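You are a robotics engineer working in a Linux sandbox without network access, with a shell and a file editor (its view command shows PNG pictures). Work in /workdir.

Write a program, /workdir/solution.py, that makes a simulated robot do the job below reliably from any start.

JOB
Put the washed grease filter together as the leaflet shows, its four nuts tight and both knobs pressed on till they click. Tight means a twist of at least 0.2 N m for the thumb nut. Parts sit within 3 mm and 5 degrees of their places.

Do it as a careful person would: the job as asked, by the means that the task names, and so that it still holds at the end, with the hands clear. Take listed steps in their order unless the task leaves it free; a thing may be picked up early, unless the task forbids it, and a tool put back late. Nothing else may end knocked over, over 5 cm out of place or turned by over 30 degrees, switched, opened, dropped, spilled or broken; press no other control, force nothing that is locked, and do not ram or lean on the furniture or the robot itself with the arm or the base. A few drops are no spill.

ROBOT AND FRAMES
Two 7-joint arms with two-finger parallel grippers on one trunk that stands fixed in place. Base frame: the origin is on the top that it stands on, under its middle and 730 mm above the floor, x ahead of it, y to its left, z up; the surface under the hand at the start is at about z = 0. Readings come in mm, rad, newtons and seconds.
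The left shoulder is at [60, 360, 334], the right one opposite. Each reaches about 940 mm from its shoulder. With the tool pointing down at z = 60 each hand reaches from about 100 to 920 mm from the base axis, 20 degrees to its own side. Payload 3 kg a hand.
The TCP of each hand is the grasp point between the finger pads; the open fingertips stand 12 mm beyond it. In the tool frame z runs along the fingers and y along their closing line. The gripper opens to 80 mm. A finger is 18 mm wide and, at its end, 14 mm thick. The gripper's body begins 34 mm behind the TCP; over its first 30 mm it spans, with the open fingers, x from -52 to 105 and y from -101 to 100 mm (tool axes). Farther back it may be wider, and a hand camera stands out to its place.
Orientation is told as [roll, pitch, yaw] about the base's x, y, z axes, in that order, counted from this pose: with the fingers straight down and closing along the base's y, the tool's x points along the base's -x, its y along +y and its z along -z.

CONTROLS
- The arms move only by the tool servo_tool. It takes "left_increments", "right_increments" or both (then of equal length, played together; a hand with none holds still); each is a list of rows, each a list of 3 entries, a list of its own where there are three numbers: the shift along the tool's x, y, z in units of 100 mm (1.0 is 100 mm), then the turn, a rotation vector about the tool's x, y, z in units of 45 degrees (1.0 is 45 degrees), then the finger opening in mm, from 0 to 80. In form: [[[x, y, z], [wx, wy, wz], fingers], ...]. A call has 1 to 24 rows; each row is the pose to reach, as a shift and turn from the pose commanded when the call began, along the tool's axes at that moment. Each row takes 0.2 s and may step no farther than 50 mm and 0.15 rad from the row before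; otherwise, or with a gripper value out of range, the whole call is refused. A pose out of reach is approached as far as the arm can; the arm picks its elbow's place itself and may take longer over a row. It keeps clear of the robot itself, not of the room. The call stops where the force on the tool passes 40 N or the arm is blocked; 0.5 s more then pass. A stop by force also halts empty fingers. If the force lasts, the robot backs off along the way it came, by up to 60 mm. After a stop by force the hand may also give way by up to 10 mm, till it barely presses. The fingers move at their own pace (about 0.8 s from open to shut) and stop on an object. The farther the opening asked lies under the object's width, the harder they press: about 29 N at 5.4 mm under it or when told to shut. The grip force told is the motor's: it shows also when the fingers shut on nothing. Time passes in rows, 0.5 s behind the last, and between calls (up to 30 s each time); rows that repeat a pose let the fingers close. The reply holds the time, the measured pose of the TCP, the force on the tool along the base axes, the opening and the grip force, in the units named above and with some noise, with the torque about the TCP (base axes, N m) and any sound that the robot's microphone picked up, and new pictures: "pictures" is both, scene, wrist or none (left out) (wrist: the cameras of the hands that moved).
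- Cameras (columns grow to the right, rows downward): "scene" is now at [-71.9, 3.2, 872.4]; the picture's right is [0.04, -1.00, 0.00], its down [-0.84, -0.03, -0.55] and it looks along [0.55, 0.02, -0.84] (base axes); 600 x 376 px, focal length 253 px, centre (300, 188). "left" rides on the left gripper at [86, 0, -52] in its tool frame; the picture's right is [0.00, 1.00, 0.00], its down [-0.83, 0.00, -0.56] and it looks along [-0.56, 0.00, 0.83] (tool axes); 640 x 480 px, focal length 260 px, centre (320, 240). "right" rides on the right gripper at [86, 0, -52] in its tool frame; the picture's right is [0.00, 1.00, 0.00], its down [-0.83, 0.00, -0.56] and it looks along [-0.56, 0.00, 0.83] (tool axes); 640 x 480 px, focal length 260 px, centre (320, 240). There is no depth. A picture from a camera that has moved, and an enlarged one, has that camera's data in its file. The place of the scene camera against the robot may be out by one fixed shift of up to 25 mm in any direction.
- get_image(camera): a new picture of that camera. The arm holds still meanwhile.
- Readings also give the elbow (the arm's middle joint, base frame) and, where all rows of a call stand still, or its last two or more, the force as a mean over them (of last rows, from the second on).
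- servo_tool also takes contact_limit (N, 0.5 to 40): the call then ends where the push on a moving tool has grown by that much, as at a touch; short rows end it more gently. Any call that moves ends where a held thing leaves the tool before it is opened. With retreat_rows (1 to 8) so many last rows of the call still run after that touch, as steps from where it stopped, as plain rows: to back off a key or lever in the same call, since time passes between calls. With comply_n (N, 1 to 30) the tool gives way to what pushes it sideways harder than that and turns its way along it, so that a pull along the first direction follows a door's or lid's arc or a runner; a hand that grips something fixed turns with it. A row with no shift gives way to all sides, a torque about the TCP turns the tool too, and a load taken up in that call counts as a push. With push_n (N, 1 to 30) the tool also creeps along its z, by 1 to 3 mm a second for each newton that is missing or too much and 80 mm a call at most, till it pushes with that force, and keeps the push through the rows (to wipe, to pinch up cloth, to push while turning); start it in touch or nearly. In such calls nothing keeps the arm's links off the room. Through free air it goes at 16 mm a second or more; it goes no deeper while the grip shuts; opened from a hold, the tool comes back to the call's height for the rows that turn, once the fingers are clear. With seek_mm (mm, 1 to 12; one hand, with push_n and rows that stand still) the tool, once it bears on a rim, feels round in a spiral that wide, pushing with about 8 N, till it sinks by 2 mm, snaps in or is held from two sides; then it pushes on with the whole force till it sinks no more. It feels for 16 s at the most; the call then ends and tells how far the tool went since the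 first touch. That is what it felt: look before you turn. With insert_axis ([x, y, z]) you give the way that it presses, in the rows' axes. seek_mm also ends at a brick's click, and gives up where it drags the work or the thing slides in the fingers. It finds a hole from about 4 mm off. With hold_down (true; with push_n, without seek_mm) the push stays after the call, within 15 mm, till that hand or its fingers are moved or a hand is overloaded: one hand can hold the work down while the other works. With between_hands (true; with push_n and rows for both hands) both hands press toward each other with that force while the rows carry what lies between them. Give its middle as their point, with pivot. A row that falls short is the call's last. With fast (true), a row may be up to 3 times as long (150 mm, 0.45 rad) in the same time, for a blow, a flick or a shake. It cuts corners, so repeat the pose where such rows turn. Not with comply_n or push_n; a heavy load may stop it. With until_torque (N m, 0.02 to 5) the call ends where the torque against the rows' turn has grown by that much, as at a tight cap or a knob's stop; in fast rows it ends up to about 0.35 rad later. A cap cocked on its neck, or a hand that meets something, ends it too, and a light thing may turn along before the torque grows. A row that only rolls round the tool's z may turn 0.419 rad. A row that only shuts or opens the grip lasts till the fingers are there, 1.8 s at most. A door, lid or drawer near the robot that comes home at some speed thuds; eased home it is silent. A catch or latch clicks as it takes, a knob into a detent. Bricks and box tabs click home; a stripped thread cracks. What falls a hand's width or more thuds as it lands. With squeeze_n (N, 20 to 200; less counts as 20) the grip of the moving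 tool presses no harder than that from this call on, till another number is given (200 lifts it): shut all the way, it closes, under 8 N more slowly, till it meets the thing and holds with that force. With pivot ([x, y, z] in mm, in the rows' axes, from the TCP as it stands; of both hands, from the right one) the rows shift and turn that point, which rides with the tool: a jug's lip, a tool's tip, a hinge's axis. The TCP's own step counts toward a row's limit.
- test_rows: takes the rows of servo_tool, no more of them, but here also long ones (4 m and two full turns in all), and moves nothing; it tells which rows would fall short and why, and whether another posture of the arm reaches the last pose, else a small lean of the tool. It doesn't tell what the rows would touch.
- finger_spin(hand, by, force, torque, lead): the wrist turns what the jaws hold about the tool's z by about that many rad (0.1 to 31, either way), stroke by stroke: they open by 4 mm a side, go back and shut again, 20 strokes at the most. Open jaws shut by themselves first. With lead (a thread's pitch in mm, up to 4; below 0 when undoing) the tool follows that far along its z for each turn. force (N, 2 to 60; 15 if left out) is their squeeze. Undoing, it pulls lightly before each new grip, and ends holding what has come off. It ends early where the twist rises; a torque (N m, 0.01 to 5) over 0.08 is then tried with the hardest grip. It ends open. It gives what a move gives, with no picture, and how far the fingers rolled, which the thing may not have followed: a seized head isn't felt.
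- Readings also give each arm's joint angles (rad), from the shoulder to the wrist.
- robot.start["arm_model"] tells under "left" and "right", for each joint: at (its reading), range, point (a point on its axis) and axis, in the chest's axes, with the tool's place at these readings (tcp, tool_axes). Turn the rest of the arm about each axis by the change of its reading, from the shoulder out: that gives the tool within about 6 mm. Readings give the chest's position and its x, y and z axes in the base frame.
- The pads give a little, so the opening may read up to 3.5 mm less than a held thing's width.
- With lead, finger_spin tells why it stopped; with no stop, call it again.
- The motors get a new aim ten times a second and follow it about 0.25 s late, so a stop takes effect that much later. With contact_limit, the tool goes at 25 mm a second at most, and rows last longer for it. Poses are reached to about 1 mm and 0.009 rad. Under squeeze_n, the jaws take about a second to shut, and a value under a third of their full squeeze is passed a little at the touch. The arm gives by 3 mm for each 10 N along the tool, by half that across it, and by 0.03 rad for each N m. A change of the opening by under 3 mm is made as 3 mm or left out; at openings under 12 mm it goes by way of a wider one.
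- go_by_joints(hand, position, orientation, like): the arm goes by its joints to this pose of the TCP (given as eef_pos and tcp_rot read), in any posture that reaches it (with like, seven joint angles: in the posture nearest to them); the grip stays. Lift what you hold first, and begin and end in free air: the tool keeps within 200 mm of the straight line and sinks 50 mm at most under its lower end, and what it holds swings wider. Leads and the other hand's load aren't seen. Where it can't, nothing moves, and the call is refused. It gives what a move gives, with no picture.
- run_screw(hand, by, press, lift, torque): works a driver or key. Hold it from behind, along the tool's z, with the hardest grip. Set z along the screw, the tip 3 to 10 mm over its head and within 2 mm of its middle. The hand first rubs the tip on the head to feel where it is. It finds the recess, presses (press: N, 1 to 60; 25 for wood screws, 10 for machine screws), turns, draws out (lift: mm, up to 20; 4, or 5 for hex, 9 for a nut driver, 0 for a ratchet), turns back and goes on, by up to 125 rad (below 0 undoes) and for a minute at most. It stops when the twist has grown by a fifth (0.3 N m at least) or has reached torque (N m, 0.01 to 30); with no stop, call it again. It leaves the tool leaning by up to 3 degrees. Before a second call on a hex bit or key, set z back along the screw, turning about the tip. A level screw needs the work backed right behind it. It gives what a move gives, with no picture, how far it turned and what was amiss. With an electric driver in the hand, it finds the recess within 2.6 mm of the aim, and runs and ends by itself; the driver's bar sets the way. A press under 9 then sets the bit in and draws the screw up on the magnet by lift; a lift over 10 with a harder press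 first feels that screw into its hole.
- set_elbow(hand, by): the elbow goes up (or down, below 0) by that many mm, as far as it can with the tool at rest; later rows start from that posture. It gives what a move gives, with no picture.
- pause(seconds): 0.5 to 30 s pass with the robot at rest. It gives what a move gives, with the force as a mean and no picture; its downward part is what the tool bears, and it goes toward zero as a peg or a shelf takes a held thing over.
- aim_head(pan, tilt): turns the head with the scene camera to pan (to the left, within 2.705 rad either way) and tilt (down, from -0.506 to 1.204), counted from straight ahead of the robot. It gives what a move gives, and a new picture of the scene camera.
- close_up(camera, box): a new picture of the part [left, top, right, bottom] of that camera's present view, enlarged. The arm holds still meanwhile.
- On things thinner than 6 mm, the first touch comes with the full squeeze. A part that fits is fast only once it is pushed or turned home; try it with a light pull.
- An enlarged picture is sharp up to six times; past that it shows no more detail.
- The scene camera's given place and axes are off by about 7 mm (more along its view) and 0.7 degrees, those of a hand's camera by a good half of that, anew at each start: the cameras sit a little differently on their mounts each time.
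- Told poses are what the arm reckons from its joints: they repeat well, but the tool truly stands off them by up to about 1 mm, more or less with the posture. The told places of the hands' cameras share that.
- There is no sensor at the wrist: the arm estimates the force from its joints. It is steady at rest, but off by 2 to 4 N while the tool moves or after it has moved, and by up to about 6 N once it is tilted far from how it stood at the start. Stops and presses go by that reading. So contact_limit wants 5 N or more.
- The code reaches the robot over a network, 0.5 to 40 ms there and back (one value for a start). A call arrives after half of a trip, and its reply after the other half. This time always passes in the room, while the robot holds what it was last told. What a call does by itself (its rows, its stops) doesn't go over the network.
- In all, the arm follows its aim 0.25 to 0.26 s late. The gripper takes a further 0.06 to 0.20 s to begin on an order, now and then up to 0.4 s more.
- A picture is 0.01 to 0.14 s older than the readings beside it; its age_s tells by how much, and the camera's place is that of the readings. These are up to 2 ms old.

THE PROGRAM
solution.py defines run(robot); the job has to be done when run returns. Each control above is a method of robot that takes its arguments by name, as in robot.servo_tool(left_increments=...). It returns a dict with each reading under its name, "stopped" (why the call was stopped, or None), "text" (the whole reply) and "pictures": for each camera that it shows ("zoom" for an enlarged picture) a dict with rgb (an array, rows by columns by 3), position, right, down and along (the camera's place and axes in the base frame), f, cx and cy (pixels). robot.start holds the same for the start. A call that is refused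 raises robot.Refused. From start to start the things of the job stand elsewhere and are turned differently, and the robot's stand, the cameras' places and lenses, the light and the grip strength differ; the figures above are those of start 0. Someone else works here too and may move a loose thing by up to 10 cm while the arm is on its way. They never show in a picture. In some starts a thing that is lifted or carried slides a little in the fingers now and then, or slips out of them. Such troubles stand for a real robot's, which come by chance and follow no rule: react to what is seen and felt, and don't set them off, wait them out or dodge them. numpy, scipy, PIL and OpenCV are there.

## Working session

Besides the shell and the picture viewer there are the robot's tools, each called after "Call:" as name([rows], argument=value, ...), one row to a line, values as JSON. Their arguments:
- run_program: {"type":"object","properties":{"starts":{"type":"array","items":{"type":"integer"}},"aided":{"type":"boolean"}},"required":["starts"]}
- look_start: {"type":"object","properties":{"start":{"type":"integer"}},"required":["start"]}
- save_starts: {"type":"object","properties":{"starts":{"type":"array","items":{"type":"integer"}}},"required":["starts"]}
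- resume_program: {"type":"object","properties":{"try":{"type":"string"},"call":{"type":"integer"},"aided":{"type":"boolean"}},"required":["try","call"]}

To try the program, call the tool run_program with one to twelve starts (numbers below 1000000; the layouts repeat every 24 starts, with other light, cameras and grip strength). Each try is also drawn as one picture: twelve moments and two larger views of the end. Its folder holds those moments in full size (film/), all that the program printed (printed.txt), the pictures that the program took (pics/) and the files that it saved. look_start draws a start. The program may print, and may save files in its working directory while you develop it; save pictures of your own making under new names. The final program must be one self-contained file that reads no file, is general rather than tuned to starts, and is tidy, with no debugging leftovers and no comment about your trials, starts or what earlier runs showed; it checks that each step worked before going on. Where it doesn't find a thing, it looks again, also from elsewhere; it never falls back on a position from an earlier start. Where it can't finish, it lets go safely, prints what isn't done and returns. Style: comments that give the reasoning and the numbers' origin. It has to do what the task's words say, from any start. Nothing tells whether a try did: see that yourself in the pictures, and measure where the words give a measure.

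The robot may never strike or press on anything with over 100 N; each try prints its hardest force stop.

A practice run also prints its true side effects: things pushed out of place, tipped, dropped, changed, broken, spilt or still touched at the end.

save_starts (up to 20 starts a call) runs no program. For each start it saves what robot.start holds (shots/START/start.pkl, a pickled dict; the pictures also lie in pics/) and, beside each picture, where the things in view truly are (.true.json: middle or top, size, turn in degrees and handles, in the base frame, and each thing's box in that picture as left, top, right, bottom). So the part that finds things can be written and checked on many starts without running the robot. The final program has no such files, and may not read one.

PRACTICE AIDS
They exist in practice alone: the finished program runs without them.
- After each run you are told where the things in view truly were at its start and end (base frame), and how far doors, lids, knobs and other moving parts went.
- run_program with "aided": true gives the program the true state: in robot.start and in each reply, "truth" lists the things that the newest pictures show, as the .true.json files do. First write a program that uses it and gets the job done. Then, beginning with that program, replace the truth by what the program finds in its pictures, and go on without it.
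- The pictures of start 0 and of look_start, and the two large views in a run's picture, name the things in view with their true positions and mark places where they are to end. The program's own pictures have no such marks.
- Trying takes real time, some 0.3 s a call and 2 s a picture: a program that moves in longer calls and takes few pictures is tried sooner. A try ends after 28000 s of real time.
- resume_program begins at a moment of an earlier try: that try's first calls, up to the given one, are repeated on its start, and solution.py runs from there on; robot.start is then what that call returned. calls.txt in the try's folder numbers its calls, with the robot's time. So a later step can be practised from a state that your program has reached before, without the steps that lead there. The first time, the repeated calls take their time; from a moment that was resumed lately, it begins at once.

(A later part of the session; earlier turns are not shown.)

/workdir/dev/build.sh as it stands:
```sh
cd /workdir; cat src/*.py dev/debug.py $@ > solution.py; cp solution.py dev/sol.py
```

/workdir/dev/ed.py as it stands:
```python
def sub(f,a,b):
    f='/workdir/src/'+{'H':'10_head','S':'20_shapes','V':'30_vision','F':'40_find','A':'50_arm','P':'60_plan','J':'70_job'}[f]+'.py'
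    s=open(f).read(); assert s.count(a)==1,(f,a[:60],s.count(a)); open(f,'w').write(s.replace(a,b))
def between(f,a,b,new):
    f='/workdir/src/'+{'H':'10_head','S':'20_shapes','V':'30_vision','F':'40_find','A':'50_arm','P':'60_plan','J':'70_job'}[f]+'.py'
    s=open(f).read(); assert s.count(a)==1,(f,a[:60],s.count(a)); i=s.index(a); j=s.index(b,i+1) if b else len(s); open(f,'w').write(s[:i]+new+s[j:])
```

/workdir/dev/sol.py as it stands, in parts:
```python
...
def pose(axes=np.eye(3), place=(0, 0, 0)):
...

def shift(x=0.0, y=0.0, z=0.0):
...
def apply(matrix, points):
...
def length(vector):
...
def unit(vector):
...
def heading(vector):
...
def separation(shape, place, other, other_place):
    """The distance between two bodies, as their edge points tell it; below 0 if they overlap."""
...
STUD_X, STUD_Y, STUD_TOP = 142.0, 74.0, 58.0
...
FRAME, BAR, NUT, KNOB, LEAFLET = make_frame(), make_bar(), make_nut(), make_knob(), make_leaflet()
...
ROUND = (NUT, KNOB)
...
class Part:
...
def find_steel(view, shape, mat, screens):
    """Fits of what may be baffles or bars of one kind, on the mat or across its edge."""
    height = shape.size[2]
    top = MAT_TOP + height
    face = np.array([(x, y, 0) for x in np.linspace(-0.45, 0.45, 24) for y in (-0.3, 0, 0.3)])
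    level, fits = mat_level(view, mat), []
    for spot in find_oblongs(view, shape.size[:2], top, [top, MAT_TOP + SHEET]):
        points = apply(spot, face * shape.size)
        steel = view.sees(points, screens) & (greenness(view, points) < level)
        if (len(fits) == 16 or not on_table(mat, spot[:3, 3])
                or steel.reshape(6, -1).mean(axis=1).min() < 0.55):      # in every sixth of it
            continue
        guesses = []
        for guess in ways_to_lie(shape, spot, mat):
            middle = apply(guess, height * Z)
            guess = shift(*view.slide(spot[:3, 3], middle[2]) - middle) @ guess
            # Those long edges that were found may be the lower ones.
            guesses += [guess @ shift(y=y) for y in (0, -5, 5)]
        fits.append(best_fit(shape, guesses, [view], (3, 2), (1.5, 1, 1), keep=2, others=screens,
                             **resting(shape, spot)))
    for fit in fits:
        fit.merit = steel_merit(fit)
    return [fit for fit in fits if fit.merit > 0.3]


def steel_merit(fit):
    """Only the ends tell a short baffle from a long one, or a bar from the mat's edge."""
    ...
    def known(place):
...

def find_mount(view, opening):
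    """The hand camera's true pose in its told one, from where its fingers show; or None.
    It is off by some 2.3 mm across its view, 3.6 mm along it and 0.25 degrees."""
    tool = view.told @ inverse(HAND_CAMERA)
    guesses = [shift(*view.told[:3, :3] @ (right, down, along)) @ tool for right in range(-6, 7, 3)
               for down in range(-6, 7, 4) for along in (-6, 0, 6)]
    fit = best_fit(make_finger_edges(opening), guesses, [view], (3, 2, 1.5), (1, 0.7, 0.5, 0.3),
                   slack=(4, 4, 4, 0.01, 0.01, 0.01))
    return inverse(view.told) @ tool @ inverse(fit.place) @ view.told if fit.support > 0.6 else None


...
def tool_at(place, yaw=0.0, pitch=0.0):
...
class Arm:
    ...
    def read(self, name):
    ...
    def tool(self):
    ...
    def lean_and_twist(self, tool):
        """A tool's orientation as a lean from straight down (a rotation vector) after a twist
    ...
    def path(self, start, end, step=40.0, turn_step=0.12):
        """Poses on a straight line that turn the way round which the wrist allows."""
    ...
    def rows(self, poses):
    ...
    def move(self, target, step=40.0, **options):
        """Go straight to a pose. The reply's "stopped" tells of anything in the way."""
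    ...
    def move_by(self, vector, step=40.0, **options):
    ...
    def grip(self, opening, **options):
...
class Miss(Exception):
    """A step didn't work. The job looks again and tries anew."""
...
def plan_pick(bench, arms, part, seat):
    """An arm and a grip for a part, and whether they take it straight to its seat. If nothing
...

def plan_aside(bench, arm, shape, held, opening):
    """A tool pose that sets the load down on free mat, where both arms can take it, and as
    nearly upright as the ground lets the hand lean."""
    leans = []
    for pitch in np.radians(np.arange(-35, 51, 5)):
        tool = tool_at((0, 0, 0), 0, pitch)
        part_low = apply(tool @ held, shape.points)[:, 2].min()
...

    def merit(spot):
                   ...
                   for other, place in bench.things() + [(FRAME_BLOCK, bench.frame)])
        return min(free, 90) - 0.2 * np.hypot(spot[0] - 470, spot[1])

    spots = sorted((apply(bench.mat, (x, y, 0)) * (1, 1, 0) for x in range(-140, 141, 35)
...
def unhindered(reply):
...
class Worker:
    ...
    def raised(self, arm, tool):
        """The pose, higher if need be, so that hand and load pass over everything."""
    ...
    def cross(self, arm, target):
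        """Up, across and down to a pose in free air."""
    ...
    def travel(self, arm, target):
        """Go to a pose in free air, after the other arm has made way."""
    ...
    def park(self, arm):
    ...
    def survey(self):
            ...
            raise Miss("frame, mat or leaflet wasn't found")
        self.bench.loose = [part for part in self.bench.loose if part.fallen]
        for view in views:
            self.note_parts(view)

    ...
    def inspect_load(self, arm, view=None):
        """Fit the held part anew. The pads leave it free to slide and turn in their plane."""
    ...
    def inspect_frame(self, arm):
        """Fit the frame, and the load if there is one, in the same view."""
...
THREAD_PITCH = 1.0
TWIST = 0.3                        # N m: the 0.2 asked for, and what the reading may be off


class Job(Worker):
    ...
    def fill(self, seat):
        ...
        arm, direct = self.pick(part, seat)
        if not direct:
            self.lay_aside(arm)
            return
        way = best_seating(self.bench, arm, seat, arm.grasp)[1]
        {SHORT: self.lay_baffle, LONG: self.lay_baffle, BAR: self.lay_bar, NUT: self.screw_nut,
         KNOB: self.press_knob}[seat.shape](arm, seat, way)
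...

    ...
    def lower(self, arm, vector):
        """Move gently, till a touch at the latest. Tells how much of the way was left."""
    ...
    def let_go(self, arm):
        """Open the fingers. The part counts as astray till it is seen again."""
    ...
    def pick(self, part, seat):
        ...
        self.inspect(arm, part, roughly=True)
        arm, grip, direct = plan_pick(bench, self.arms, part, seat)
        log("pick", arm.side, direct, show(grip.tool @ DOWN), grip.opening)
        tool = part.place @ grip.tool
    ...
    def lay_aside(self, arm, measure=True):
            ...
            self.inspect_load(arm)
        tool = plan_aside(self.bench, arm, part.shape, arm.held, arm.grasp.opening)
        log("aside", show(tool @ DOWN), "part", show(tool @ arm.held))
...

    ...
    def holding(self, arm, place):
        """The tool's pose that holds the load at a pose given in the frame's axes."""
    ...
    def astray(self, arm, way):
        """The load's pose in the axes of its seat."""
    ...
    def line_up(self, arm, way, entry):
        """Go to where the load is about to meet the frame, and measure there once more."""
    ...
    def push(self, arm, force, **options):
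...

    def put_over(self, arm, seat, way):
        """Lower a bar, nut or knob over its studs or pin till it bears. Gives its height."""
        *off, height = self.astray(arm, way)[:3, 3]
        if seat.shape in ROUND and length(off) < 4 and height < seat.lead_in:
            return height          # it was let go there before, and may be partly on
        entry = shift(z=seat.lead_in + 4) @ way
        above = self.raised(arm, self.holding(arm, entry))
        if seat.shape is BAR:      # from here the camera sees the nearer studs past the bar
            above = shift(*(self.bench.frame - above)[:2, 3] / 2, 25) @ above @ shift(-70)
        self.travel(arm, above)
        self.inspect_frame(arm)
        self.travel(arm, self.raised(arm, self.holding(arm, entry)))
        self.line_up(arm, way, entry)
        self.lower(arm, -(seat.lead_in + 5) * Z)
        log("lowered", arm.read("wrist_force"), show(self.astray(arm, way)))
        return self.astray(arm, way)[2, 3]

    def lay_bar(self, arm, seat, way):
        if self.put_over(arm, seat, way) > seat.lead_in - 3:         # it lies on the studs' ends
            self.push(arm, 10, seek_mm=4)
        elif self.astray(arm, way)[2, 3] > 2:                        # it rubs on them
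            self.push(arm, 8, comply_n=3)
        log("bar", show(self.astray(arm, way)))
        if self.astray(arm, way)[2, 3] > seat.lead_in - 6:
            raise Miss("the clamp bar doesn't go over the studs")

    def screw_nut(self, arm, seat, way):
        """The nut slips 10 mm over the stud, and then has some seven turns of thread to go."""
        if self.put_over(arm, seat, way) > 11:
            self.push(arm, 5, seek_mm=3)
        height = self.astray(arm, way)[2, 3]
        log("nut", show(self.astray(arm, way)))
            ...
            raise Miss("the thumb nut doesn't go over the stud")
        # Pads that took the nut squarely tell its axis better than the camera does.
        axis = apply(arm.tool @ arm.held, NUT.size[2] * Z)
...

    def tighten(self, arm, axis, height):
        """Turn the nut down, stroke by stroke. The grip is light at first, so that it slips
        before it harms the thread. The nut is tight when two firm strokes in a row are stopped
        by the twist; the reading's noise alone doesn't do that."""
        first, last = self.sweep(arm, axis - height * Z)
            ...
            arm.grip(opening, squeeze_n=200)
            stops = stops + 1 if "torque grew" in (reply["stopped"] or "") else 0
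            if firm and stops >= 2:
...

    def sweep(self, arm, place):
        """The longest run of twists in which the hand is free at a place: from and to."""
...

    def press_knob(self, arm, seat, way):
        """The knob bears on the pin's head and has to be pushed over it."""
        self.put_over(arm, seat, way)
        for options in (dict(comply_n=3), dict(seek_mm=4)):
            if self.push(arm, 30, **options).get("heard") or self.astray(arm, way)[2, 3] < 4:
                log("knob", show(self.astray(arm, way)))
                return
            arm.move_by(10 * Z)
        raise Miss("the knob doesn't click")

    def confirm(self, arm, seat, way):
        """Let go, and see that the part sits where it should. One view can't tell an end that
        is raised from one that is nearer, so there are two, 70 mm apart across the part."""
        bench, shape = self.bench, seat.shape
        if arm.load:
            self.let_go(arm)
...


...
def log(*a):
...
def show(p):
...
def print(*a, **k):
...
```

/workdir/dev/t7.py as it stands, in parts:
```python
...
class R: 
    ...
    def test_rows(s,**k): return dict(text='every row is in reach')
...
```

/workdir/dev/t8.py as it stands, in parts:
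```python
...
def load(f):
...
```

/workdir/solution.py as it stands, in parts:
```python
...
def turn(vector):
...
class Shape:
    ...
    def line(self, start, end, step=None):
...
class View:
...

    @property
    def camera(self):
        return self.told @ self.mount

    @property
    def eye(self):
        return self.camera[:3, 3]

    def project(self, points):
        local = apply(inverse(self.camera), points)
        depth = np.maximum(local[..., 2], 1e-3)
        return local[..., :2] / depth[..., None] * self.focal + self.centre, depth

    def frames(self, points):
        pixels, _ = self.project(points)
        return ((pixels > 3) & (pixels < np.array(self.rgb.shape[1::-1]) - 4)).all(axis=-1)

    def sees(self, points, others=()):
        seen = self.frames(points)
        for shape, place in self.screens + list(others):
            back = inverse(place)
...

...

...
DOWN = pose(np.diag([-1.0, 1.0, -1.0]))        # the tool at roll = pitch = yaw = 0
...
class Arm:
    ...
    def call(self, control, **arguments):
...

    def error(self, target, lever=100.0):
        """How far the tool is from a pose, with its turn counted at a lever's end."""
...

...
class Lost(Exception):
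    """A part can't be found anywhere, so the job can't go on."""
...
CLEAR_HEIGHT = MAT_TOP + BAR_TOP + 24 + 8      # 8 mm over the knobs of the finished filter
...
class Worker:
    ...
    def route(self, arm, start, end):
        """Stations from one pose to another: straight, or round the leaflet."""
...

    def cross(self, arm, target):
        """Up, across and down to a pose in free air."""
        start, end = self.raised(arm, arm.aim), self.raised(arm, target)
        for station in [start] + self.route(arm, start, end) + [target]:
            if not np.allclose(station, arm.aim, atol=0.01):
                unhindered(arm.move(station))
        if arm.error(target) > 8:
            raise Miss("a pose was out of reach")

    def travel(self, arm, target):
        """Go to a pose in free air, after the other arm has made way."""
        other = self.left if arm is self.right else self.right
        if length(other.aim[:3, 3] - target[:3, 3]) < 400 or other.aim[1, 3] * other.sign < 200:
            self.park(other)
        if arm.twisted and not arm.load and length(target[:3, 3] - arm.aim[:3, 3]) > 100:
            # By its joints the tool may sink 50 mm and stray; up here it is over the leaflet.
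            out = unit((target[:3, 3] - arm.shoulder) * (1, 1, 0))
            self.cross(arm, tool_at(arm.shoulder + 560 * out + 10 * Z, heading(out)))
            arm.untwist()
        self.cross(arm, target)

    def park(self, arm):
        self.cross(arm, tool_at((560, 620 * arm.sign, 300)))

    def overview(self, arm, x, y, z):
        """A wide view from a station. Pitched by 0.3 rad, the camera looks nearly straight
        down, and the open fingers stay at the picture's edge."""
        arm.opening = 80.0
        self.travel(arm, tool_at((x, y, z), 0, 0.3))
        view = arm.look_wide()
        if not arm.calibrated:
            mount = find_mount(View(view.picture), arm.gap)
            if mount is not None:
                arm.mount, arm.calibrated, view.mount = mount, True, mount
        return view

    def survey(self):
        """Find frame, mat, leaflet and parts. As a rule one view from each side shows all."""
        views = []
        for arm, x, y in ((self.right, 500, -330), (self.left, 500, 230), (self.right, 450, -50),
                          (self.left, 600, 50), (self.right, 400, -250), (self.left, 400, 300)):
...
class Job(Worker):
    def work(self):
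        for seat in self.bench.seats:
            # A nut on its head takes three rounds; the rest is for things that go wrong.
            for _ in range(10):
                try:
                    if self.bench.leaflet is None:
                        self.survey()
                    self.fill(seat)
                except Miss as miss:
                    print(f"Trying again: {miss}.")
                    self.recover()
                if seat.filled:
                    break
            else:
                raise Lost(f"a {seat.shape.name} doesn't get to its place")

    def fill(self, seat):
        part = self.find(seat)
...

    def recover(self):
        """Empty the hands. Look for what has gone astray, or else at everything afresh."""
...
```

```bash
cd /workdir && cp -r src src_025 && PYTHONPATH=dev python3 - <<'E'
from ed import *
between('J','    def put_over(self','    def screw_nut','''    def put_over(self, arm, seat, way):
        """Lower a bar, nut or knob over its studs or pin till it bears. Gives its height."""
        ends = np.array([X, -X]) * STUD_X * (seat.shape is BAR)

        def is_over():
            return apply(self.astray(arm, way), ends)[:, 2].max() < seat.lead_in - 4.5

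        if seat.shape in ROUND and length(self.astray(arm, way)[:2, 3]) < 4 and is_over():
            return self.astray(arm, way)[2, 3]         # it was let go there before
        entry = shift(z=seat.lead_in + 4) @ way
        above = self.raised(arm, self.holding(arm, entry))
        if seat.shape is BAR:      # from here the camera sees the nearer studs past the bar
            above = shift(*(self.bench.frame - above)[:2, 3] / 2, 25) @ above @ shift(-70)
        self.travel(arm, above)
        self.inspect_frame(arm)
        self.travel(arm, self.raised(arm, self.holding(arm, entry)))
        for _ in range(3):
            self.line_up(arm, way, entry)
            self.lower(arm, -(seat.lead_in + 5) * Z)
            log("lowered", arm.read("wrist_force"), show(self.astray(arm, way)))
            if not is_over():
                self.push(arm, 8, seek_mm=4 if seat.shape is BAR else 3)
            if seat.shape is BAR and self.astray(arm, way)[2, 3] > 3:
                self.push(arm, 10, comply_n=3)         # it rubs on the studs
                self.inspect_load(arm)                 # or has turned, with one end caught
            log("over", is_over(), show(self.astray(arm, way)))
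            if is_over():
                return self.astray(arm, way)[2, 3]
        raise Miss(f"the {seat.shape.name} doesn't go on")

''')
between('J','        if self.put_over(arm, seat, way) > 11:','        # Pads that took','''        height = self.put_over(arm, seat, way)
''')
sub('J','BAR: self.lay_bar,','BAR: self.put_over,')
sub('J','''before it harms the thread. The nut is tight when two firm strokes in a row are stopped
        by the twist; the reading's noise alone doesn't do that."""''','''before it harms the thread. The nut is tight when the twist has stopped two firm strokes.
        Not every stroke on a tight nut ends so, since a weak grip slips at about that twist."""''')
between('J','            stops = stops + 1 if','    def sweep','''            stops += firm and "torque grew" in (reply["stopped"] or "")
            if stops == 2:
                break
        if not stops:
            raise Miss("the thumb nut doesn't come tight")

''')
between('J','    def press_knob','    def confirm','''    def press_knob(self, arm, seat, way):
        """The knob slips over the pin till 1 mm is left, and snaps home under a firm push."""
        self.put_over(arm, seat, way)
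        if self.push(arm, FIRM, comply_n=3).get("heard"):
            return
        # The pads may have slid along the knob. Shut fingertips on its top can't.
        self.let_go(arm)
        top = apply(self.bench.frame @ way, KNOB.size[2] * Z)
        unhindered(arm.move(tool_at(top + 20 * Z, heading(-arm.tool[:3, 0]))))
        arm.grip(0)
        self.lower(arm, -12 * Z)
        if not self.push(arm, FIRM).get("heard"):
            print("A knob was pressed on twice, but no click was heard.")

''')
sub('J','''what the reading may be off
''','''what the reading may be off
FIRM = 30.0                        # N: what the stiffest push fits take
''')
sub('J','''        if not direct:
            self.lay_aside(arm)
            return
''','''        if not direct:
            self.lay_aside(arm)
            self.park(arm)         # or the robot would say that the other arm can't get there
            return
''')
sub('P','''def plan_aside(bench, arm, shape, held, opening):
    """A tool pose that sets the load down on free mat, where both arms can take it, and as
    nearly upright as the ground lets the hand lean."""
    leans = []
''','''def plan_aside(bench, arm):
    """A tool pose that sets the load down on free mat, where both arms can take it, and as
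    nearly upright as the ground lets the hand lean. The place that it came from is no good."""
    shape, held, opening, leans = arm.load.shape, arm.held, arm.grasp.opening, []
''')
sub('P','''        return min(free, 90) - 0.2 * np.hypot(spot[0] - 470, spot[1])
''','''        return (min(free, 90) - 0.2 * np.hypot(spot[0] - 470, spot[1])
                - 30 * (length((spot - arm.load.middle)[:2]) < 30))
''')
sub('J','plan_aside(self.bench, arm, part.shape, arm.held, arm.grasp.opening)','plan_aside(self.bench, arm)')
between('F','    for fit in fits:\n        fit.merit = fit.support if shape in ROUND','def find_mount','''    log("fallen", [(round(f.support, 2), round(f.score), show(f.place)) for f in sorted(fits, key=lambda f: -f.score)[:3]])

    def believable(fit):
        """Dark gaps in the frame look like parts that are mostly hidden, or sunk into it."""
        return (fit.score > 40 and (fit.support > 0.35 if shape in ROUND else steel_merit(fit) > 0.45)
                and not known(fit.place)
                and all(separation(shape, fit.place, other, place) > -4 for other, place in things
                        if other is FRAME))

    return max(filter(believable, fits), key=lambda fit: fit.score, default=None)


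''')
sub('J','''        arm, grip, direct = plan_pick(bench, self.arms, part, seat)
        log("pick"''','''        arm, grip, direct = plan_pick(bench, self.arms, part, seat)
        log("pick"''')
sub('J','''        self.bench.loose = [part for part in self.bench.loose if part.fallen]
''','''        self.bench.loose = [part for part in self.bench.loose if part.fallen and part.misses < 3]
''')
E
cat > dev/r5.py <<'E'
def run(robot):
    job = Job(robot); a = job.left
    print(robot.start["text"][:1500])
    r = a.move_by(30 * Z); print(r["text"][:1500])
    print(robot.test_rows(**a.rows(a.path(a.aim, tool_at((427, 228, 260), 0, 0.3))))["text"][:900])
    r = a.move(tool_at((427, 228, 260), 0, 0.3)); print(r["text"][:900])
    print(robot.test_rows(**job.right.rows(job.right.path(job.right.aim, a.tool @ shift(z=20), 400., 1.2)))["text"][:900])
E
sh dev/build.sh dev/r5.py; cd dev;  python3 t8.py ../runs/025_start0/search1*.pkl  ../runs/025_start5/search152.pkl ../runs/025_start8/search110.pkl | grep -v ">>" | cut -c1-220
```

```text
s/025_start0/search149.pkl knob [380.28  20.64  68.13]
  27 fallen [(0.43, 68, '(377.8 23.6 56.5|69.0 8.6 5.7)'), (0.43, 68, '(377.7 23.5 56.4|68.9 8.6 6.0)'), (0.51, 20, '(541.4 -91.0 22.1|-0.9 -105.2 -0.5)')]
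   -> (377.8 23.6 56.5|69.0 8.6 5.7) 27
s/025_start0/search153.pkl knob [525.47 -90.76  17.77]
  52 fallen [(0.65, 29, '(420.5 -125.8 20.3|-92.9 -0.3 0.2)'), (0.62, 25, '(418.4 24.6 11.9|-76.5 1.6 -1.3)'), (0.5, 23, '(496.8 24.5 13.2|-68.1 -0.4 0.2)')]
   -> None 25
s/025_start0/search169.pkl knob [379.29  27.46  68.15]
  88 fallen [(0.44, 74, '(376.6 4.3 56.6|59.6 33.7 -12.9)'), (0.44, 73, '(376.8 4.3 56.8|65.8 17.8 11.6)'), (0.68, 37, '(354.9 20.1 3.1|-1.3 88.7 1.3)')]
   -> (376.6 4.3 56.6|59.6 33.7 -12.9) 36
s/025_start5/search152.pkl thumb nut [ 517.32 -107.51   67.53]
  97 fallen [(0.71, 137, '(521.0 -111.0 49.5|-3.5 -6.7 2.7)'), (0.62, 110, '(522.0 -112.3 49.0|-7.3 -9.1 1.5)'), (0.54, 76, '(524.2 -113.7 48.3|-12.0 -16.0 2.0)')]
   -> (521.0 -111.0 49.5|-3.5 -6.7 2.7) 9
s/025_start8/search110.pkl clamp bar [359.56 -84.27  57.02]
 173 fallen [(0.58, 224, '(359.5 -88.5 54.0|-4.1 4.0 89.7)'), (0.49, 149, '(360.5 -88.5 51.0|-7.9 2.3 89.6)'), (0.47, 98, '(331.6 -128.5 -1.8|3.8 3.3 90.0)')]
   -> (359.5 -88.5 54.0|-4.1 4.0 89.7) 76
```

Call:
resume_program(try="025_start8", call=706)

```text
start 8: the program ran to its end; ended at 913 s after 4 calls; force stops 0; side effects: none; picture: runs/026_start8/film.png
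truly, at the start (base frame, mm): filter frame middle [435.0, -87.0, 37.0], turned 90.0 degrees; short baffle middle [628.0, -345.0, 16.0], turned -180.0 degrees; short baffle middle [577.0, -516.0, 16.0], turned -171.0 degrees; short baffle middle [531.0, -359.0, 16.0], turned -177.0 degrees; short baffle middle [430.0, -345.0, 16.0], turned -180.0 degrees; short baffle middle [364.0, -346.0, 16.0], turned -180.0 degrees; long baffle middle [594.0, 185.0, 16.0], turned -180.0 degrees; long baffle middle [524.0, 185.0, 16.0], turned -180.0 degrees; long baffle middle [454.0, 185.0, 16.0], turned -180.0 degrees; long baffle middle [384.0, 184.0, 16.0], turned -180.0 degrees; clamp bar middle [630.0, -87.0, 18.0], turned 90.0 degrees; clamp bar middle [574.0, -87.0, 18.0], turned 90.0 degrees; lifting knob middle [388.0, -488.0, 20.0], turned -37.0 degrees; lifting knob middle [266.0, -386.0, 12.0], turned 167.0 degrees; thumb nut middle [677.0, 199.0, 12.0], turned -5.0 degrees; thumb nut middle [514.0, 388.0, 13.0], turned -175.0 degrees
truly, at the end (base frame, mm): filter frame middle [434.0, -87.0, 37.0], turned 90.0 degrees; short baffle middle [435.0, -31.0, 24.0], turned -90.0 degrees; short baffle middle [434.0, -86.0, 24.0], turned 90.0 degrees; short baffle middle [434.0, -143.0, 24.0], turned -90.0 degrees; short baffle middle [435.0, -198.0, 24.0], turned -90.0 degrees; short baffle middle [434.0, 25.0, 24.0], turned 90.0 degrees; long baffle middle [433.0, -59.0, 32.0], turned -90.0 degrees; long baffle middle [434.0, -115.0, 32.0], turned -89.0 degrees; long baffle middle [434.0, -171.0, 32.0], turned -90.0 degrees; long baffle middle [435.0, -3.0, 32.0], turned -89.0 degrees; clamp bar middle [507.0, -87.0, 50.0], turned 90.0 degrees; clamp bar middle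 [361.0, -87.0, 49.0], turned 90.0 degrees; lifting knob middle [388.0, -488.0, 20.0], turned -37.0 degrees; lifting knob middle [266.0, -386.0, 12.0], turned 167.0 degrees; thumb nut middle [677.0, 199.0, 12.0], turned -5.0 degrees; thumb nut middle [459.0, 156.0, 16.0], turned -114.0 degrees
ght_joint angles: [-0.564, 0.079, 0.089, 2.056, -0.012, 1.009, -0.473]
right_elbow: [154.0, -411.1, 643.1]
left joints allow a turn about the tool's z of: [0.873, -4.712]
chest position: [0.1, -0.2, 333.8]
chest axes: [[1.0, 0.0, 0.0], [0.0, 1.0, 0.0], [0.0, 0.0, 1.0]]
head pan, tilt: [-0.063, 1.026]
time_s: 912.0
left_eef_pos: [453.9, 164.2, 110.3]
left_tcp_rot: [0.0, -0.082, -0.375]
left_wrist_force: [-0.5, -0.7, 2.0]
left_torque: [-0.1, 0.06, -0.08]
left_finger_gap: 79.6
left_grasp_force: 0.1
left_joint angles: [0.222, 0.475, 0.319, 2.047, 2.859, -0.576, -2.782]
left_elbow: [262.8, 287.9, 579.0]
left hand out of reach, approached as far as the arm can: row 1 (row 1: joint 5, 6 at its end (1 is at the shoulder); short by 22.0 mm and 0.017 rad)
right_eef_pos: [560.2, -619.3, 300.1]
right_tcp_rot: [-0.002, 0.003, 0.003]
right_wrist_force: [0.8, -0.2, 0.5]
right_torque: [-0.1, 0.14, -0.19]
right_finger_gap: 29.4
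right_grasp_force: 0.0
right_joint angles: [-0.564, 0.079, 0.089, 2.056, -0.012, 1.009, -0.473]
right_elbow: [154.0, -411.1, 643.1]
left joints allow a turn about the tool's z of: [0.873, -4.712]
chest position: [0.1, -0.2, 333.8]
chest axes: [[1.0, 0.0, 0.0], [0.0, 1.0, 0.0], [0.0, 0.0, 1.0]]
head pan, tilt: [-0.063, 1.026]
left hand would fall short: row 1, 2, 3, 4, 5, 6, 7 (row 1: joint 5, 6 at its end (1 is at the shoulder); short by 21.0 mm and 0.07 rad; another posture of the arm reaches the last pose)
time_s: 912.8
left_eef_pos: [451.9, 165.4, 112.2]
left_tcp_rot: [-0.009, -0.084, -0.365]
left_wrist_force: [-1.4, -1.4, 2.4]
left_torque: [0.04, 0.0, -0.12]
left_finger_gap: 79.6
left_grasp_force: 0.0
left_joint angles: [0.209, 0.463, 0.326, 2.059, 2.869, -0.571, -2.787]
left_elbow: [261.1, 290.1, 582.0]
left hand out of reach, approached as far as the arm can: row 1 (row 1: joint 5, 6 at its end (1 is at the shoulder); short by 21.0 mm and 0.07 rad)
right_eef_pos: [560.2, -619.3, 300.1]
right_tcp_rot: [-0.002, 0.003, 0.003]
right_wrist_force: [0.8, -0.2, 0.4]
right_torque: [-0.1, 0.15, -0.19]
right_finger_gap: 29.4
right_grasp_force: 0.0
right_joint angles: [-0.564, 0.079, 0.089, 2.056, -0.012, 1.009, -0.473]
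right_elbow: [154.0, -411.1, 643.1]
left joints allow a turn about the tool's z of: [0.873, -4.712]
chest position: [0.1, -0.2, 333.8]
chest axes: [[1.0, 0.0, 0.0], [0.0, 1.0, 0.0]
right hand would fall short: row 3 (row 3: the arm would meet the other arm; short by 158.0 mm and 0.087 rad; no clear posture reaches the last pose from here)
```

```bash
cd /workdir && PYTHONPATH=dev python3 - <<'E'
from ed import *
between('A','    def strain(self','    def reaches','''    def elbow(self, wrist):
        """Where the elbow is when it is up. Upper arm and forearm are 327 and 393 mm long."""
        span, along = length(wrist - self.shoulder), unit(wrist - self.shoulder)
        out = (span ** 2 + 327 ** 2 - 393 ** 2) / (2 * span)
        return (self.shoulder + out * along
                + np.sqrt(max(327 ** 2 - out ** 2, 0)) * unit(Z - along[2] * along))

    def strain(self, tool):
        """Below 1 where the arm should reach a pose. Its joints let the wrist be 213 to 719 mm
        from the shoulder; a little of that, and of the twist, is kept in reserve. A wrist that
        is nearly straight counts as strained too, since it may flip over there."""
        wrist = self.wrist(tool)
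        span, across = length(wrist - self.shoulder), unit(np.cross(Z, wrist - self.shoulder))
        # The forearm's own axis is 0.21 rad off the line from elbow to wrist.
        bend = np.arcsin(np.cross(unit(wrist - self.elbow(wrist)), tool[:3, 2]) @ across) - 0.21
        self.bend = bend
        return max(span / 705, 228 / span, abs(self.lean_and_twist(tool)[1]) / 2.7,
                   min(0.97, 0.88 - 0.3 * bend))

    def spine(self, tool):
        """Points along upper arm and forearm."""
        wrist = self.wrist(tool)
        elbow = self.elbow(wrist)
        return np.r_[np.linspace(self.shoulder, elbow, 10), np.linspace(elbow, wrist, 12)]

''')
E
sh dev/build.sh; cd dev; cat > t9.py <<'E'
from util import *
class R: start=pickle.load(open('/workdir/shots/0/start.pkl','rb'))
j=Job(R())
for a,p,pitch,q in ((j.right,(560,-619,300),0,1.009),(j.left,(558,216,288),0,.942),(j.right,(484,-210,332),0,1.047),(j.left,(362,158,66.8),0,.188),(j.right,(500,-330,409.5),.3,1.592),(j.left,(329,419,22),0,0),(j.left,(456,158,22),0,0),(j.left,(456,158,22),-.5,0),(j.left,(456,158,22),.5,0),(j.left,(380,360,22),0,0)):
    s=a.strain(tool_at(p,0,pitch)); print(p,pitch,q,round(a.bend,2),round(s,2))
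print(R.start['arm_model']['left'])
E
python3 t9.py
```

```text
(560, -619, 300) 0 1.009 1.01 0.72
(558, 216, 288) 0 0.942 0.95 0.65
(484, -210, 332) 0 1.047 1.05 0.59
(362, 158, 66.8) 0 0.188 0.19 0.82
(500, -330, 409.5) 0.3 1.592 1.13 0.73
(329, 419, 22) 0 0 -0.13 1.06
(456, 158, 22) 0 0 0.19 0.82
(456, 158, 22) -0.5 0 -0.52 0.97
(456, 158, 22) 0.5 0 0.84 0.66
(380, 360, 22) 0 0 -0.04 0.9
{'at': [0.19583, -0.037, 0.0857, 2.23385, 0.00401, 0.94318, 0.28013], 'range': [[-2.86234, 2.86234], [-1.72788, 1.72788], [-2.86234, 2.86234], [0.10472, 3.03687], [-2.86234, 2.86234], [-0.57596, 3.12414], [-3.64774, 2.07694]], 'point': [[60.0, 360.0, 0.0], [60.0, 360.0, 0.0], [48.5, 362.3, 315.8], [127.7, 339.4, 318.9], [473.2, 240.0, 160.7], [473.2, 240.0, 160.7], [557.9, 215.7, 53.8]], 'axis': [[0.0, 0.0, -1.0], [0.1946, 0.9809, 0.0], [0.0363, -0.0072, -0.9993], [0.2778, 0.9606, 0.0032], [-0.7789, 0.2233, 0.586], [0.2756, 0.9613, -0.0001], [-0.0013, 0.0005, 1.0]], 'slides': [False, False, False, False, False, False, False], 'tcp': [558.1, 215.6, -46.2], 'tool_axes': [[-1.0, -0.001, -0.0013], [-0.001, 1.0, -0.0005], [0.0013, -0.0005, -1.0]]}
```

```bash
cd /workdir && PYTHONPATH=dev python3 - <<'E'
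from ed import *
sub('A','''        self.bend = bend
''','')
between('A','    @property\n    def twisted','    def error','''    @property
    def twisted(self):
        """Whether the elbow has drifted round or the wrist has flipped over. Either may happen
        where two joints' axes pass through one line. The elbow would in the end come down on
        the leaflet, and the wrist soon meets its stop."""
        angles = self.read("joint angles")
        return abs(angles[2]) > 0.6 or abs(angles[4]) > 2.0

    def untwist(self, place):
        """Go by the joints into the plain posture, elbow up, with the tool upright at a place."""
        azimuth = heading(place - self.shoulder)
        try:
            self.call("go_by_joints", hand=self.side, position=place.tolist(),
                      orientation=[0, 0, azimuth], like=[-azimuth, 0, 0, 2.2, 0, 0.9, 0])
        except self.robot.Refused:
            self.call("set_elbow", hand=self.side, by=200)
        self.aim = self.tool
        log("untwisted", np.round(self.read("joint angles"), 1).tolist(), show(self.tool @ DOWN))

''')
between('J','    def cross(self','    def overview','''    def cross(self, arm, target):
        """Up, across and down to a pose in free air. Tells whether the arm got there."""
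        start, end = self.raised(arm, arm.aim), self.raised(arm, target)
        for station in [start] + self.route(arm, start, end) + [target]:
            if not np.allclose(station, arm.aim, atol=0.01):
                unhindered(arm.move(station))
        return arm.error(target) < 8

    def untwist(self, arm, toward):
        """By its joints the tool may sink 50 mm and stray, so it first rises over the height
        of the leaflet. A flipped wrist only gets there with the fingers pointing outward."""
        out = unit((toward - arm.shoulder) * (1, 1, 0))
        place = arm.shoulder + 560 * out + 10 * Z
        ways = [tool_at(place, heading(out))]
        ways += [shift(*place) @ turn(lean * np.cross(out, Z))
                 @ tool_at((0, 0, 0), heading(-arm.tool[:3, 0])) for lean in (0, 0.3, 0.6, 0.9)]
        self.cross(arm, next(filter(arm.reaches, ways), ways[-1]))
        if arm.tool[2, 3] > 2 * CLEAR_HEIGHT:
            arm.untwist(place)

    def go(self, arm, target):
        """Go to a pose in free air, in a better posture if need be."""
        place = target[:3, 3]
        if arm.twisted and not arm.load and length(place - arm.aim[:3, 3]) > 100:
            self.untwist(arm, place)
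        if not self.cross(arm, target):
            self.untwist(arm, place)
            if not self.cross(arm, target):
                raise Miss("a pose was out of reach")

    def travel(self, arm, target):
        """Go to a pose, after the other arm has made way."""
        other = self.left if arm is self.right else self.right
        if length(other.aim[:3, 3] - target[:3, 3]) < 400 or other.aim[1, 3] * other.sign < 200:
            self.park(other)
        self.go(arm, target)

    def park(self, arm):
        self.go(arm, tool_at((560, 620 * arm.sign, 300)))

''')
between('J','    def work(self','    def fill','''    def work(self):
        for seat in self.bench.seats:
            rounds = 0
            while not seat.filled:
                rounds += 1
                if rounds > 12:    # a nut on its head takes three; the rest is for mishaps
                    raise Lost(f"a {seat.shape.name} doesn't get to its place")
                try:
                    if self.bench.leaflet is None:
                        self.survey()
                    self.fill(seat)
                except Miss as miss:
                    print(f"Trying again: {miss}.")
                    self.recover()

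''')
E
cat > dev/r6.py <<'E'
_run = run
def run(robot):
    global make_seats
    _ms = make_seats
    def make_seats():
        seats = _ms()
        if robot.start["time_s"] > 5:
            for s in seats[:FILLED]: s.filled = True
        return seats
    _run(robot)
E
echo "FILLED = 13" > dev/n.py; sh dev/build.sh dev/r6.py dev/n.py; python3 -c "import ast;ast.parse(open('solution.py').read())"
```

```text
(no output)
```

Call:
resume_program(try="025_start8", call=706)

```text
start 8: the program ran to its end; ended at 1523 s after 351 calls; force stops 0; side effects: none; picture: runs/027_start8/film.png
truly, at the start (base frame, mm): filter frame middle [435.0, -87.0, 37.0], turned 90.0 degrees; short baffle middle [628.0, -345.0, 16.0], turned -180.0 degrees; short baffle middle [577.0, -516.0, 16.0], turned -171.0 degrees; short baffle middle [531.0, -359.0, 16.0], turned -177.0 degrees; short baffle middle [430.0, -345.0, 16.0], turned -180.0 degrees; short baffle middle [364.0, -346.0, 16.0], turned -180.0 degrees; long baffle middle [594.0, 185.0, 16.0], turned -180.0 degrees; long baffle middle [524.0, 185.0, 16.0], turned -180.0 degrees; long baffle middle [454.0, 185.0, 16.0], turned -180.0 degrees; long baffle middle [384.0, 184.0, 16.0], turned -180.0 degrees; clamp bar middle [630.0, -87.0, 18.0], turned 90.0 degrees; clamp bar middle [574.0, -87.0, 18.0], turned 90.0 degrees; lifting knob middle [388.0, -488.0, 20.0], turned -37.0 degrees; lifting knob middle [266.0, -386.0, 12.0], turned 167.0 degrees; thumb nut middle [677.0, 199.0, 12.0], turned -5.0 degrees; thumb nut middle [514.0, 388.0, 13.0], turned -175.0 degrees
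truly, at the end (base frame, mm): filter frame middle [434.0, -87.0, 37.0], turned 90.0 degrees; short baffle middle [435.0, -32.0, 24.0], turned -90.0 degrees; short baffle middle [434.0, -87.0, 24.0], turned 90.0 degrees; short baffle middle [434.0, -143.0, 24.0], turned -90.0 degrees; short baffle middle [435.0, -199.0, 24.0], turned -90.0 degrees; short baffle middle [434.0, 25.0, 24.0], turned 90.0 degrees; long baffle middle [433.0, -60.0, 32.0], turned -90.0 degrees; long baffle middle [434.0, -115.0, 32.0], turned -89.0 degrees; long baffle middle [434.0, -172.0, 32.0], turned -90.0 degrees; long baffle middle [435.0, -3.0, 32.0], turned -89.0 degrees; clamp bar middle [508.0, -88.0, 49.0], turned 90.0 degrees; clamp bar middle [361.0, -88.0, 49.0], turned 90.0 degrees; lifting knob middle [508.0, -88.0, 61.0], turned 53.0 degrees; lifting knob middle [361.0, -88.0, 61.0], turned 177.0 degrees; thumb nut middle [509.0, -228.0, 57.0], turned -55.0 degrees; thumb nut middle [508.0, 54.0, 57.0], turned -114.0 degrees
Trying again: stopped in row 2 (left hand): the arm was blocked (forearm on something outside); the commanded pose is now the measured one.
The filter is together.
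```

```bash
cd /workdir; grep -v stroke runs/027_start8/log.txt | cut -c1-170
```

```text
   9 untwisted [-0.9, 0.0, 0.4, 2.0, -0.0, 1.1, 0.0] (556.4 618.5 344.6|-0.1 0.1 27.4)
  41 parts t0.8(458 156) k0.7(265 -384) k0.6(386 -487)
  53 parts t0.8(458 156) k0.7(265 -384) k0.6(386 -487) t0.3(671 198)
  83 untwisted [-0.9, 0.0, 0.4, 2.0, -0.0, 1.1, 0.0] (556.8 618.9 343.9|0.1 0.0 27.7)
  90 inspect thumb nut 0.6 (459.1 155.2 8.7|1.5 -1.9 0.3) was (458.2 156.8 8.2|1.4 -0.6 -0.0)
k1   91 pick right True (0.0 0.0 14.5|0.0 0.0 60.0) 39.0
  93 inspect thumb nut 0.75 (458.4 154.7 9.8|2.0 -2.4 -1.5) was (458.7 155.0 8.7|0.0 -0.0 0.3)
k2  100 shut 24.8 31.1 (0.4 0.2 -0.0|0.0 0.3 -0.1)
 106 load 0.78 (-0.7 -0.4 0.8|0.2 -2.0 0.0) in hand (-1.2 -0.4 15.3| gap 24.8
k3  106 frame 0.7 113 (-2.2 -0.4 0.7|-0.1 0.1 0.0) q3 0.62 elbow 547
k4  110 load 0.8 (0.1 0.2 -0.0|-0.2 -0.2 -0.0) in hand (-1.2 -0.2 15.2| gap 24.8
k5  117 lowered [1.0, -0.3, 2.3] (-0.5 0.1 7.0|0.3 0.1 -0.0)
 117 over True (-0.5 0.1 7.0|0.3 0.1 -0.0)
 284 confirm thumb nut 0.59 (-0.5 -1.1 0.1|0.8 0.6 -0.0) frame 0.57
k6 k7  295 untwisted [-0.2, 0.0, 0.2, 2.0, -0.0, 1.1, 0.0] (619.4 -396.2 343.7|0.0 0.0 -3.7)
 314 parts k0.8(264 -385) k0.6(386 -487) t0.3(671 198)
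 350 parts k0.8(264 -385) k0.6(386 -487) t0.3(677 198)
 371 untwisted [-0.8, 0.0, 0.3, 2.0, -0.0, 1.1, 0.0] (557.0 618.0 344.2|-0.0 0.2 27.3)
 392 parts k0.8(264 -385) k0.6(386 -487) t0.3(677 198)
 419 parts k0.8(386 -489) k0.8(264 -385) t0.3(677 198)
 447 parts k0.8(386 -489) k0.8(264 -385) t0.4(674 197)
 458 untwisted [-0.1, 0.0, 0.3, 2.0, -0.0, 1.1, 0.0] (601.2 216.9 344.2|0.3 -0.0 -14.6)
 462 inspect thumb nut 0.69 (670.5 199.4 6.0|2.8 48.6 -5.8) was (666.5 197.7 13.7|1.8 49.9 -3.7)
k8  463 pick left False (-1.9 0.0 14.5|-0.0 -13.6 -0.3) 39.0
 465 inspect thumb nut 0.68 (671.1 199.6 6.6|2.8 48.1 -5.9) was (670.5 199.4 6.0|2.8 48.6 -5.8)
k9  473 shut 24.8 30.8 (0.1 0.3 0.4|0.1 -0.1 0.2)
 476 load 0.8 (2.0 -0.2 -1.5|0.3 2.5 -0.1) in hand (4.1 -0.2 12.9|0 gap 24.8
k10  477 aside (455.6 156.3 23.4|-15.7 -9.1 -119.2) part (455.7 156.9 9.8|1.0 1.0 -119.7)
 504 untwisted [-0.6, 0.0, 0.1, 2.0, -0.0, 1.1, 0.0] (556.8 618.4 343.8|0.0 -0.1 27.3)
 511 inspect thumb nut 0.67 (454.0 154.9 8.7|1.2 0.5 -0.7) was (455.9 157.3 10.3|0.9 1.0 -119.6)
k11  512 pick right True (0.0 0.0 14.5|0.0 0.0 0.0) 39.0
 514 inspect thumb nut 0.79 (454.1 154.5 9.5|-0.7 -3.1 -1.2) was (454.1 154.7 8.7|0.0 0.0 -0.7)
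k12  521 shut 24.6 31.3 (0.6 0.1 -0.9|0.0 -0.0 -0.2)
 531 load 0.79 (-0.3 -0.2 1.4|0.0 -1.6 0.0) in hand (-0.7 -0.2 15.9| gap 24.6
k13  531 frame 0.6 147 (0.1 -0.4 0.4|0.1 -0.2 -0.1) q3 0.63 elbow 618
k14  536 load 0.78 (0.1 -0.1 -0.2|-0.0 -0.2 -0.0) in hand (-0.7 -0.3 15.7| gap 24.6
k15  541 lowered [-0.3, -0.1, 2.0] (-0.5 -0.6 6.9|-0.0 0.1 0.2)
 541 over True (-0.5 -0.6 6.9|-0.0 0.1 0.2)
 728 confirm thumb nut 0.55 (1.9 -1.3 1.8|-0.1 -0.7 0.0) frame 0.7
k16 k17  742 untwisted [-0.3, 0.0, 0.2, 2.0, -0.0, 1.1, 0.0] (616.7 -425.8 343.9|0.0 0.1 -6.7)
 746 inspect knob 0.68 (265.4 -386.3 23.7|-178.7 -3.5 -2.0) was (267.6 -385.8 23.6|179.3 0.7 -15.9)
k18  747 pick right False (1.6 -1.4 6.7|142.5 -55.7 59.0) 41.0
 749 inspect knob 0.83 (266.2 -385.5 23.7|179.4 -3.8 5.0) was (265.7 -386.0 23.7|-180.0 -3.6 -0.0)
k19  753 shut 25.5 30.7 (0.5 0.1 -0.6|0.2 -0.2 0.0)
 755 load 0.77 (-3.8 -0.2 3.2|-0.1 4.5 -0.1) in hand (2.2 -0.2 -0.5|1 gap 25.5
k20  756 aside (631.4 52.7 27.5|-9.2 -34.2 -29.1) part (629.6 53.5 26.6|-109.9 80.8 -104.9)
 785 inspect knob 0.67 (620.7 60.0 15.5|41.7 54.8 13.2) was (629.3 53.9 27.1|-109.7 80.7 -105.1)
k21  786 pick right False (-1.8 1.8 19.6|-11.2 -27.2 -43.8) 41.0
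 788 inspect knob 0.77 (620.5 59.8 14.4|41.6 54.7 13.1) was (620.7 60.0 15.5|41.7 54.8 13.2)
k22  795 shut 25.8 30.7 (-0.9 0.3 -0.2|-0.1 -0.2 -0.1)
 798 load 0.68 (-0.0 0.3 -0.5|0.2 0.2 -0.1) in hand (7.2 0.3 17.8|-1 gap 25.8
k23  798 aside (455.6 156.3 27.2|-7.9 -29.3 -29.3) part (458.0 155.2 8.2|-0.8 -0.7 14.8)
 820 inspect knob 0.87 (456.1 156.2 7.5|-0.0 0.3 -0.0) was (458.1 155.6 8.6|-0.8 -1.0 15.0)
k24  822 pick left True (0.0 0.0 20.5|0.0 0.0 0.0) 41.0
 824 inspect knob 0.87 (457.2 155.8 7.4|0.0 0.1 -0.0) was (456.2 156.2 7.5|-0.0 0.0 -0.0)
k25  832 shut 25.8 30.9 (-0.3 -0.4 0.0|-0.0 -0.1 -0.0)
 847 load 0.81 (-0.9 -0.4 -0.1|0.1 0.5 -0.0) in hand (-0.7 -0.4 20.4| gap 25.8
k26  847 frame 0.79 40 (-1.0 -0.9 -0.6|-0.0 0.1 -0.3) q3 1.03 elbow 548
k27  851 load 0.82 (0.4 0.1 -0.0|0.0 -0.1 -0.0) in hand (-0.3 -0.3 20.3| gap 25.8
k28  857 lowered [-1.9, -2.0, 0.9] (0.7 0.1 7.8|0.0 -0.1 0.2)
 873 push 8 {'seek_mm': 3} stop5: it sank and bears again None [-0.6, 1.1, 0.3]
 873 over True (1.4 -0.5 1.6|0.2 0.7 0.2)
 878 !! None snap
 878 push 30.0 {'comply_n': 3} None snap None
 885 confirm knob 0.61 (-0.1 0.2 0.2|0.5 0.2 -0.0) frame 0.73
k29 k30  907 >> Trying again: stopped in row 2 (left hand): the arm was blocked (forearm on something outside); the commanded pose is now the measured one.
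 913 untwisted [0.1, 0.0, -0.1, 2.0, -0.0, 1.1, 0.0] (618.6 -321.0 343.7|-0.2 -0.0 3.9)
 924 untwisted [0.2, 0.0, 0.1, 2.0, -0.0, 1.1, 0.0] (596.5 201.4 344.2|0.0 0.2 -16.3)
 946 parts k0.6(386 -489)
 957 parts k0.6(386 -489)
 979 inspect knob 0.68 (388.0 -489.2 8.1|-0.0 -0.0 -0.2) was (386.0 -489.5 7.9|-0.2 0.8 -0.0)
k31  980 pick right True (0.0 0.0 20.5|0.0 0.0 0.0) 41.0
 982 inspect knob 0.79 (388.8 -488.2 8.0|0.1 0.3 -0.2) was (388.0 -489.2 8.1|-0.0 -0.0 -0.2)
k32  988 shut 26.0 31.3 (-0.3 -0.3 -0.2|-0.2 0.1 -0.1)
 997 load 0.68 (-0.3 -0.2 0.1|0.3 0.3 -0.0) in hand (-0.2 -0.3 20.6| gap 26.0
k33  997 frame 0.62 74 (-0.2 -0.6 1.4|0.1 -0.0 -0.1) q3 0.07 elbow 606
k34 1004 load 0.66 (-0.0 0.6 0.5|-0.2 0.1 0.0) in hand (-0.2 0.4 21.1|0 gap 26.0
k35 1008 lowered [0.6, 0.1, 2.2] (0.1 0.5 8.1|0.2 0.2 -0.0)
1019 push 8 {'seek_mm': 3} stop5: it sank and bears again None [-0.4, 0.4, -6.9]
1019 over True (1.1 0.8 0.5|0.0 -0.1 0.0)
1025 !! None snap
1025 push 30.0 {'comply_n': 3} None snap None
1033 confirm knob 0.5 (1.3 -0.0 0.0|0.1 0.2 0.0) frame 0.6
k36 k37 1042 >> The filter is together.
```

```bash
cd /workdir && ls runs/027_start8/film; grep -n "" runs/027_start8/calls.txt | awk -F: '{print $2}' | tail -75 | head -40 | tr '\n' ';'; python3 - <<'E'
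import json,glob
for f in sorted(glob.glob('/workdir/runs/027_start8/pics/*.json'))[-24:]:
    d=json.load(open(f)); print(f[-14:], {k:(v if not isinstance(v,list) else [round(x,2) for x in v]) for k,v in d.items() if k in('position','along','camera')})
E
```

```text
00_910s.png
01_960s.png
02_1011s.png
03_1065s.png
04_1123s.png
05_1184s.png
06_1184s.png
07_1247s.png
08_1314s.png
09_1384s.png
10_1458s.png
11_1523s.png
983 1402.2 s servo_tool;984 1403.5 s servo_tool;985 1404.6 s servo_tool;986 1409.5 s servo_tool;987 1411.8 s servo_tool;988 1411.8 s close_up;989 1411.9 s close_up;990 1412.7 s servo_tool;991 1413.5 s servo_tool;992 1413.5 s close_up;993 1414.3 s servo_tool;994 1415.0 s servo_tool;995 1415.7 s servo_tool;996 1417.3 s servo_tool;997 1423.1 s servo_tool;998 1424.6 s servo_tool;999 1426.2 s servo_tool;1000 1427.1 s servo_tool;1001 1427.1 s close_up;1002 1428.4 s servo_tool;1003 1428.4 s close_up;1004 1428.8 s test_rows;1005 1428.8 s test_rows;1006 1428.9 s test_rows;1007 1428.9 s test_rows;1008 1428.9 s test_rows;1009 1428.9 s test_rows;1010 1433.9 s servo_tool;1011 1438.8 s servo_tool;1012 1441.6 s servo_tool;1013 1441.6 s test_rows;1014 1443.8 s servo_tool;1015 1447.3 s go_by_joints;1016 1448.8 s servo_tool;1017 1448.8 s close_up;1018 1448.8 s close_up;1019 1448.9 s close_up;1020 1448.9 s close_up;1021 1448.9 s test_rows;1022 1452.7 s servo_tool;/867_zoom.json {'position': [484.8, -88.4, 395.1], 'along': [0.3, 0.0, -0.95]}
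/868_zoom.json {'position': [484.8, -88.4, 395.1], 'along': [0.3, 0.0, -0.95]}
/869_zoom.json {'position': [484.8, -88.4, 395.1], 'along': [0.3, 0.0, -0.95]}
/871_zoom.json {'position': [557.0, -336.5, 395.9], 'along': [0.3, 0.0, -0.95]}
/872_zoom.json {'position': [557.0, -336.5, 395.9], 'along': [0.3, 0.0, -0.95]}
/873_zoom.json {'position': [557.0, -336.6, 395.8], 'along': [0.3, 0.0, -0.95]}
/874_zoom.json {'position': [557.0, -336.6, 395.8], 'along': [0.3, 0.0, -0.95]}
/876_zoom.json {'position': [554.1, 162.3, 394.0], 'along': [0.29, 0.01, -0.96]}
/877_zoom.json {'position': [554.0, 162.3, 393.9], 'along': [0.29, 0.01, -0.96]}
/878_zoom.json {'position': [554.0, 162.3, 393.8], 'along': [0.29, 0.01, -0.96]}
/879_zoom.json {'position': [554.0, 162.3, 393.7], 'along': [0.29, 0.01, -0.96]}
/885_zoom.json {'position': [634.8, 199.1, 210.6], 'along': [-0.02, -0.0, -1.0]}
/888_zoom.json {'position': [664.6, 198.8, 147.1], 'along': [-0.01, -0.01, -1.0]}
/897_zoom.json {'position': [639.0, 204.8, 189.4], 'along': [-0.01, -0.0, -1.0]}
/914_zoom.json {'position': [369.3, 154.0, 172.3], 'along': [0.56, 0.02, -0.83]}
/917_zoom.json {'position': [367.5, 155.5, 120.5], 'along': [0.56, -0.0, -0.83]}
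/925_zoom.json {'position': [508.3, -314.4, 148.0], 'along': [0.0, 0.56, -0.83]}
/926_zoom.json {'position': [508.3, -314.4, 148.0], 'along': [0.0, 0.56, -0.83]}
/930_zoom.json {'position': [508.0, -313.8, 141.4], 'along': [-0.0, 0.54, -0.84]}
/974_zoom.json {'position': [594.3, -223.0, 170.0], 'along': [-0.56, -0.03, -0.83]}
/976_zoom.json {'position': [591.2, -153.2, 230.1], 'along': [-0.56, -0.03, -0.83]}
/987_zoom.json {'position': [248.5, -401.1, 209.7], 'along': [-0.13, -0.13, -0.98]}
/990_zoom.json {'position': [272.5, -378.5, 146.1], 'along': [-0.13, -0.14, -0.98]}
/997_zoom.json {'position': [250.9, -401.1, 195.9], 'along': [-0.13, -0.13, -0.98]}
```

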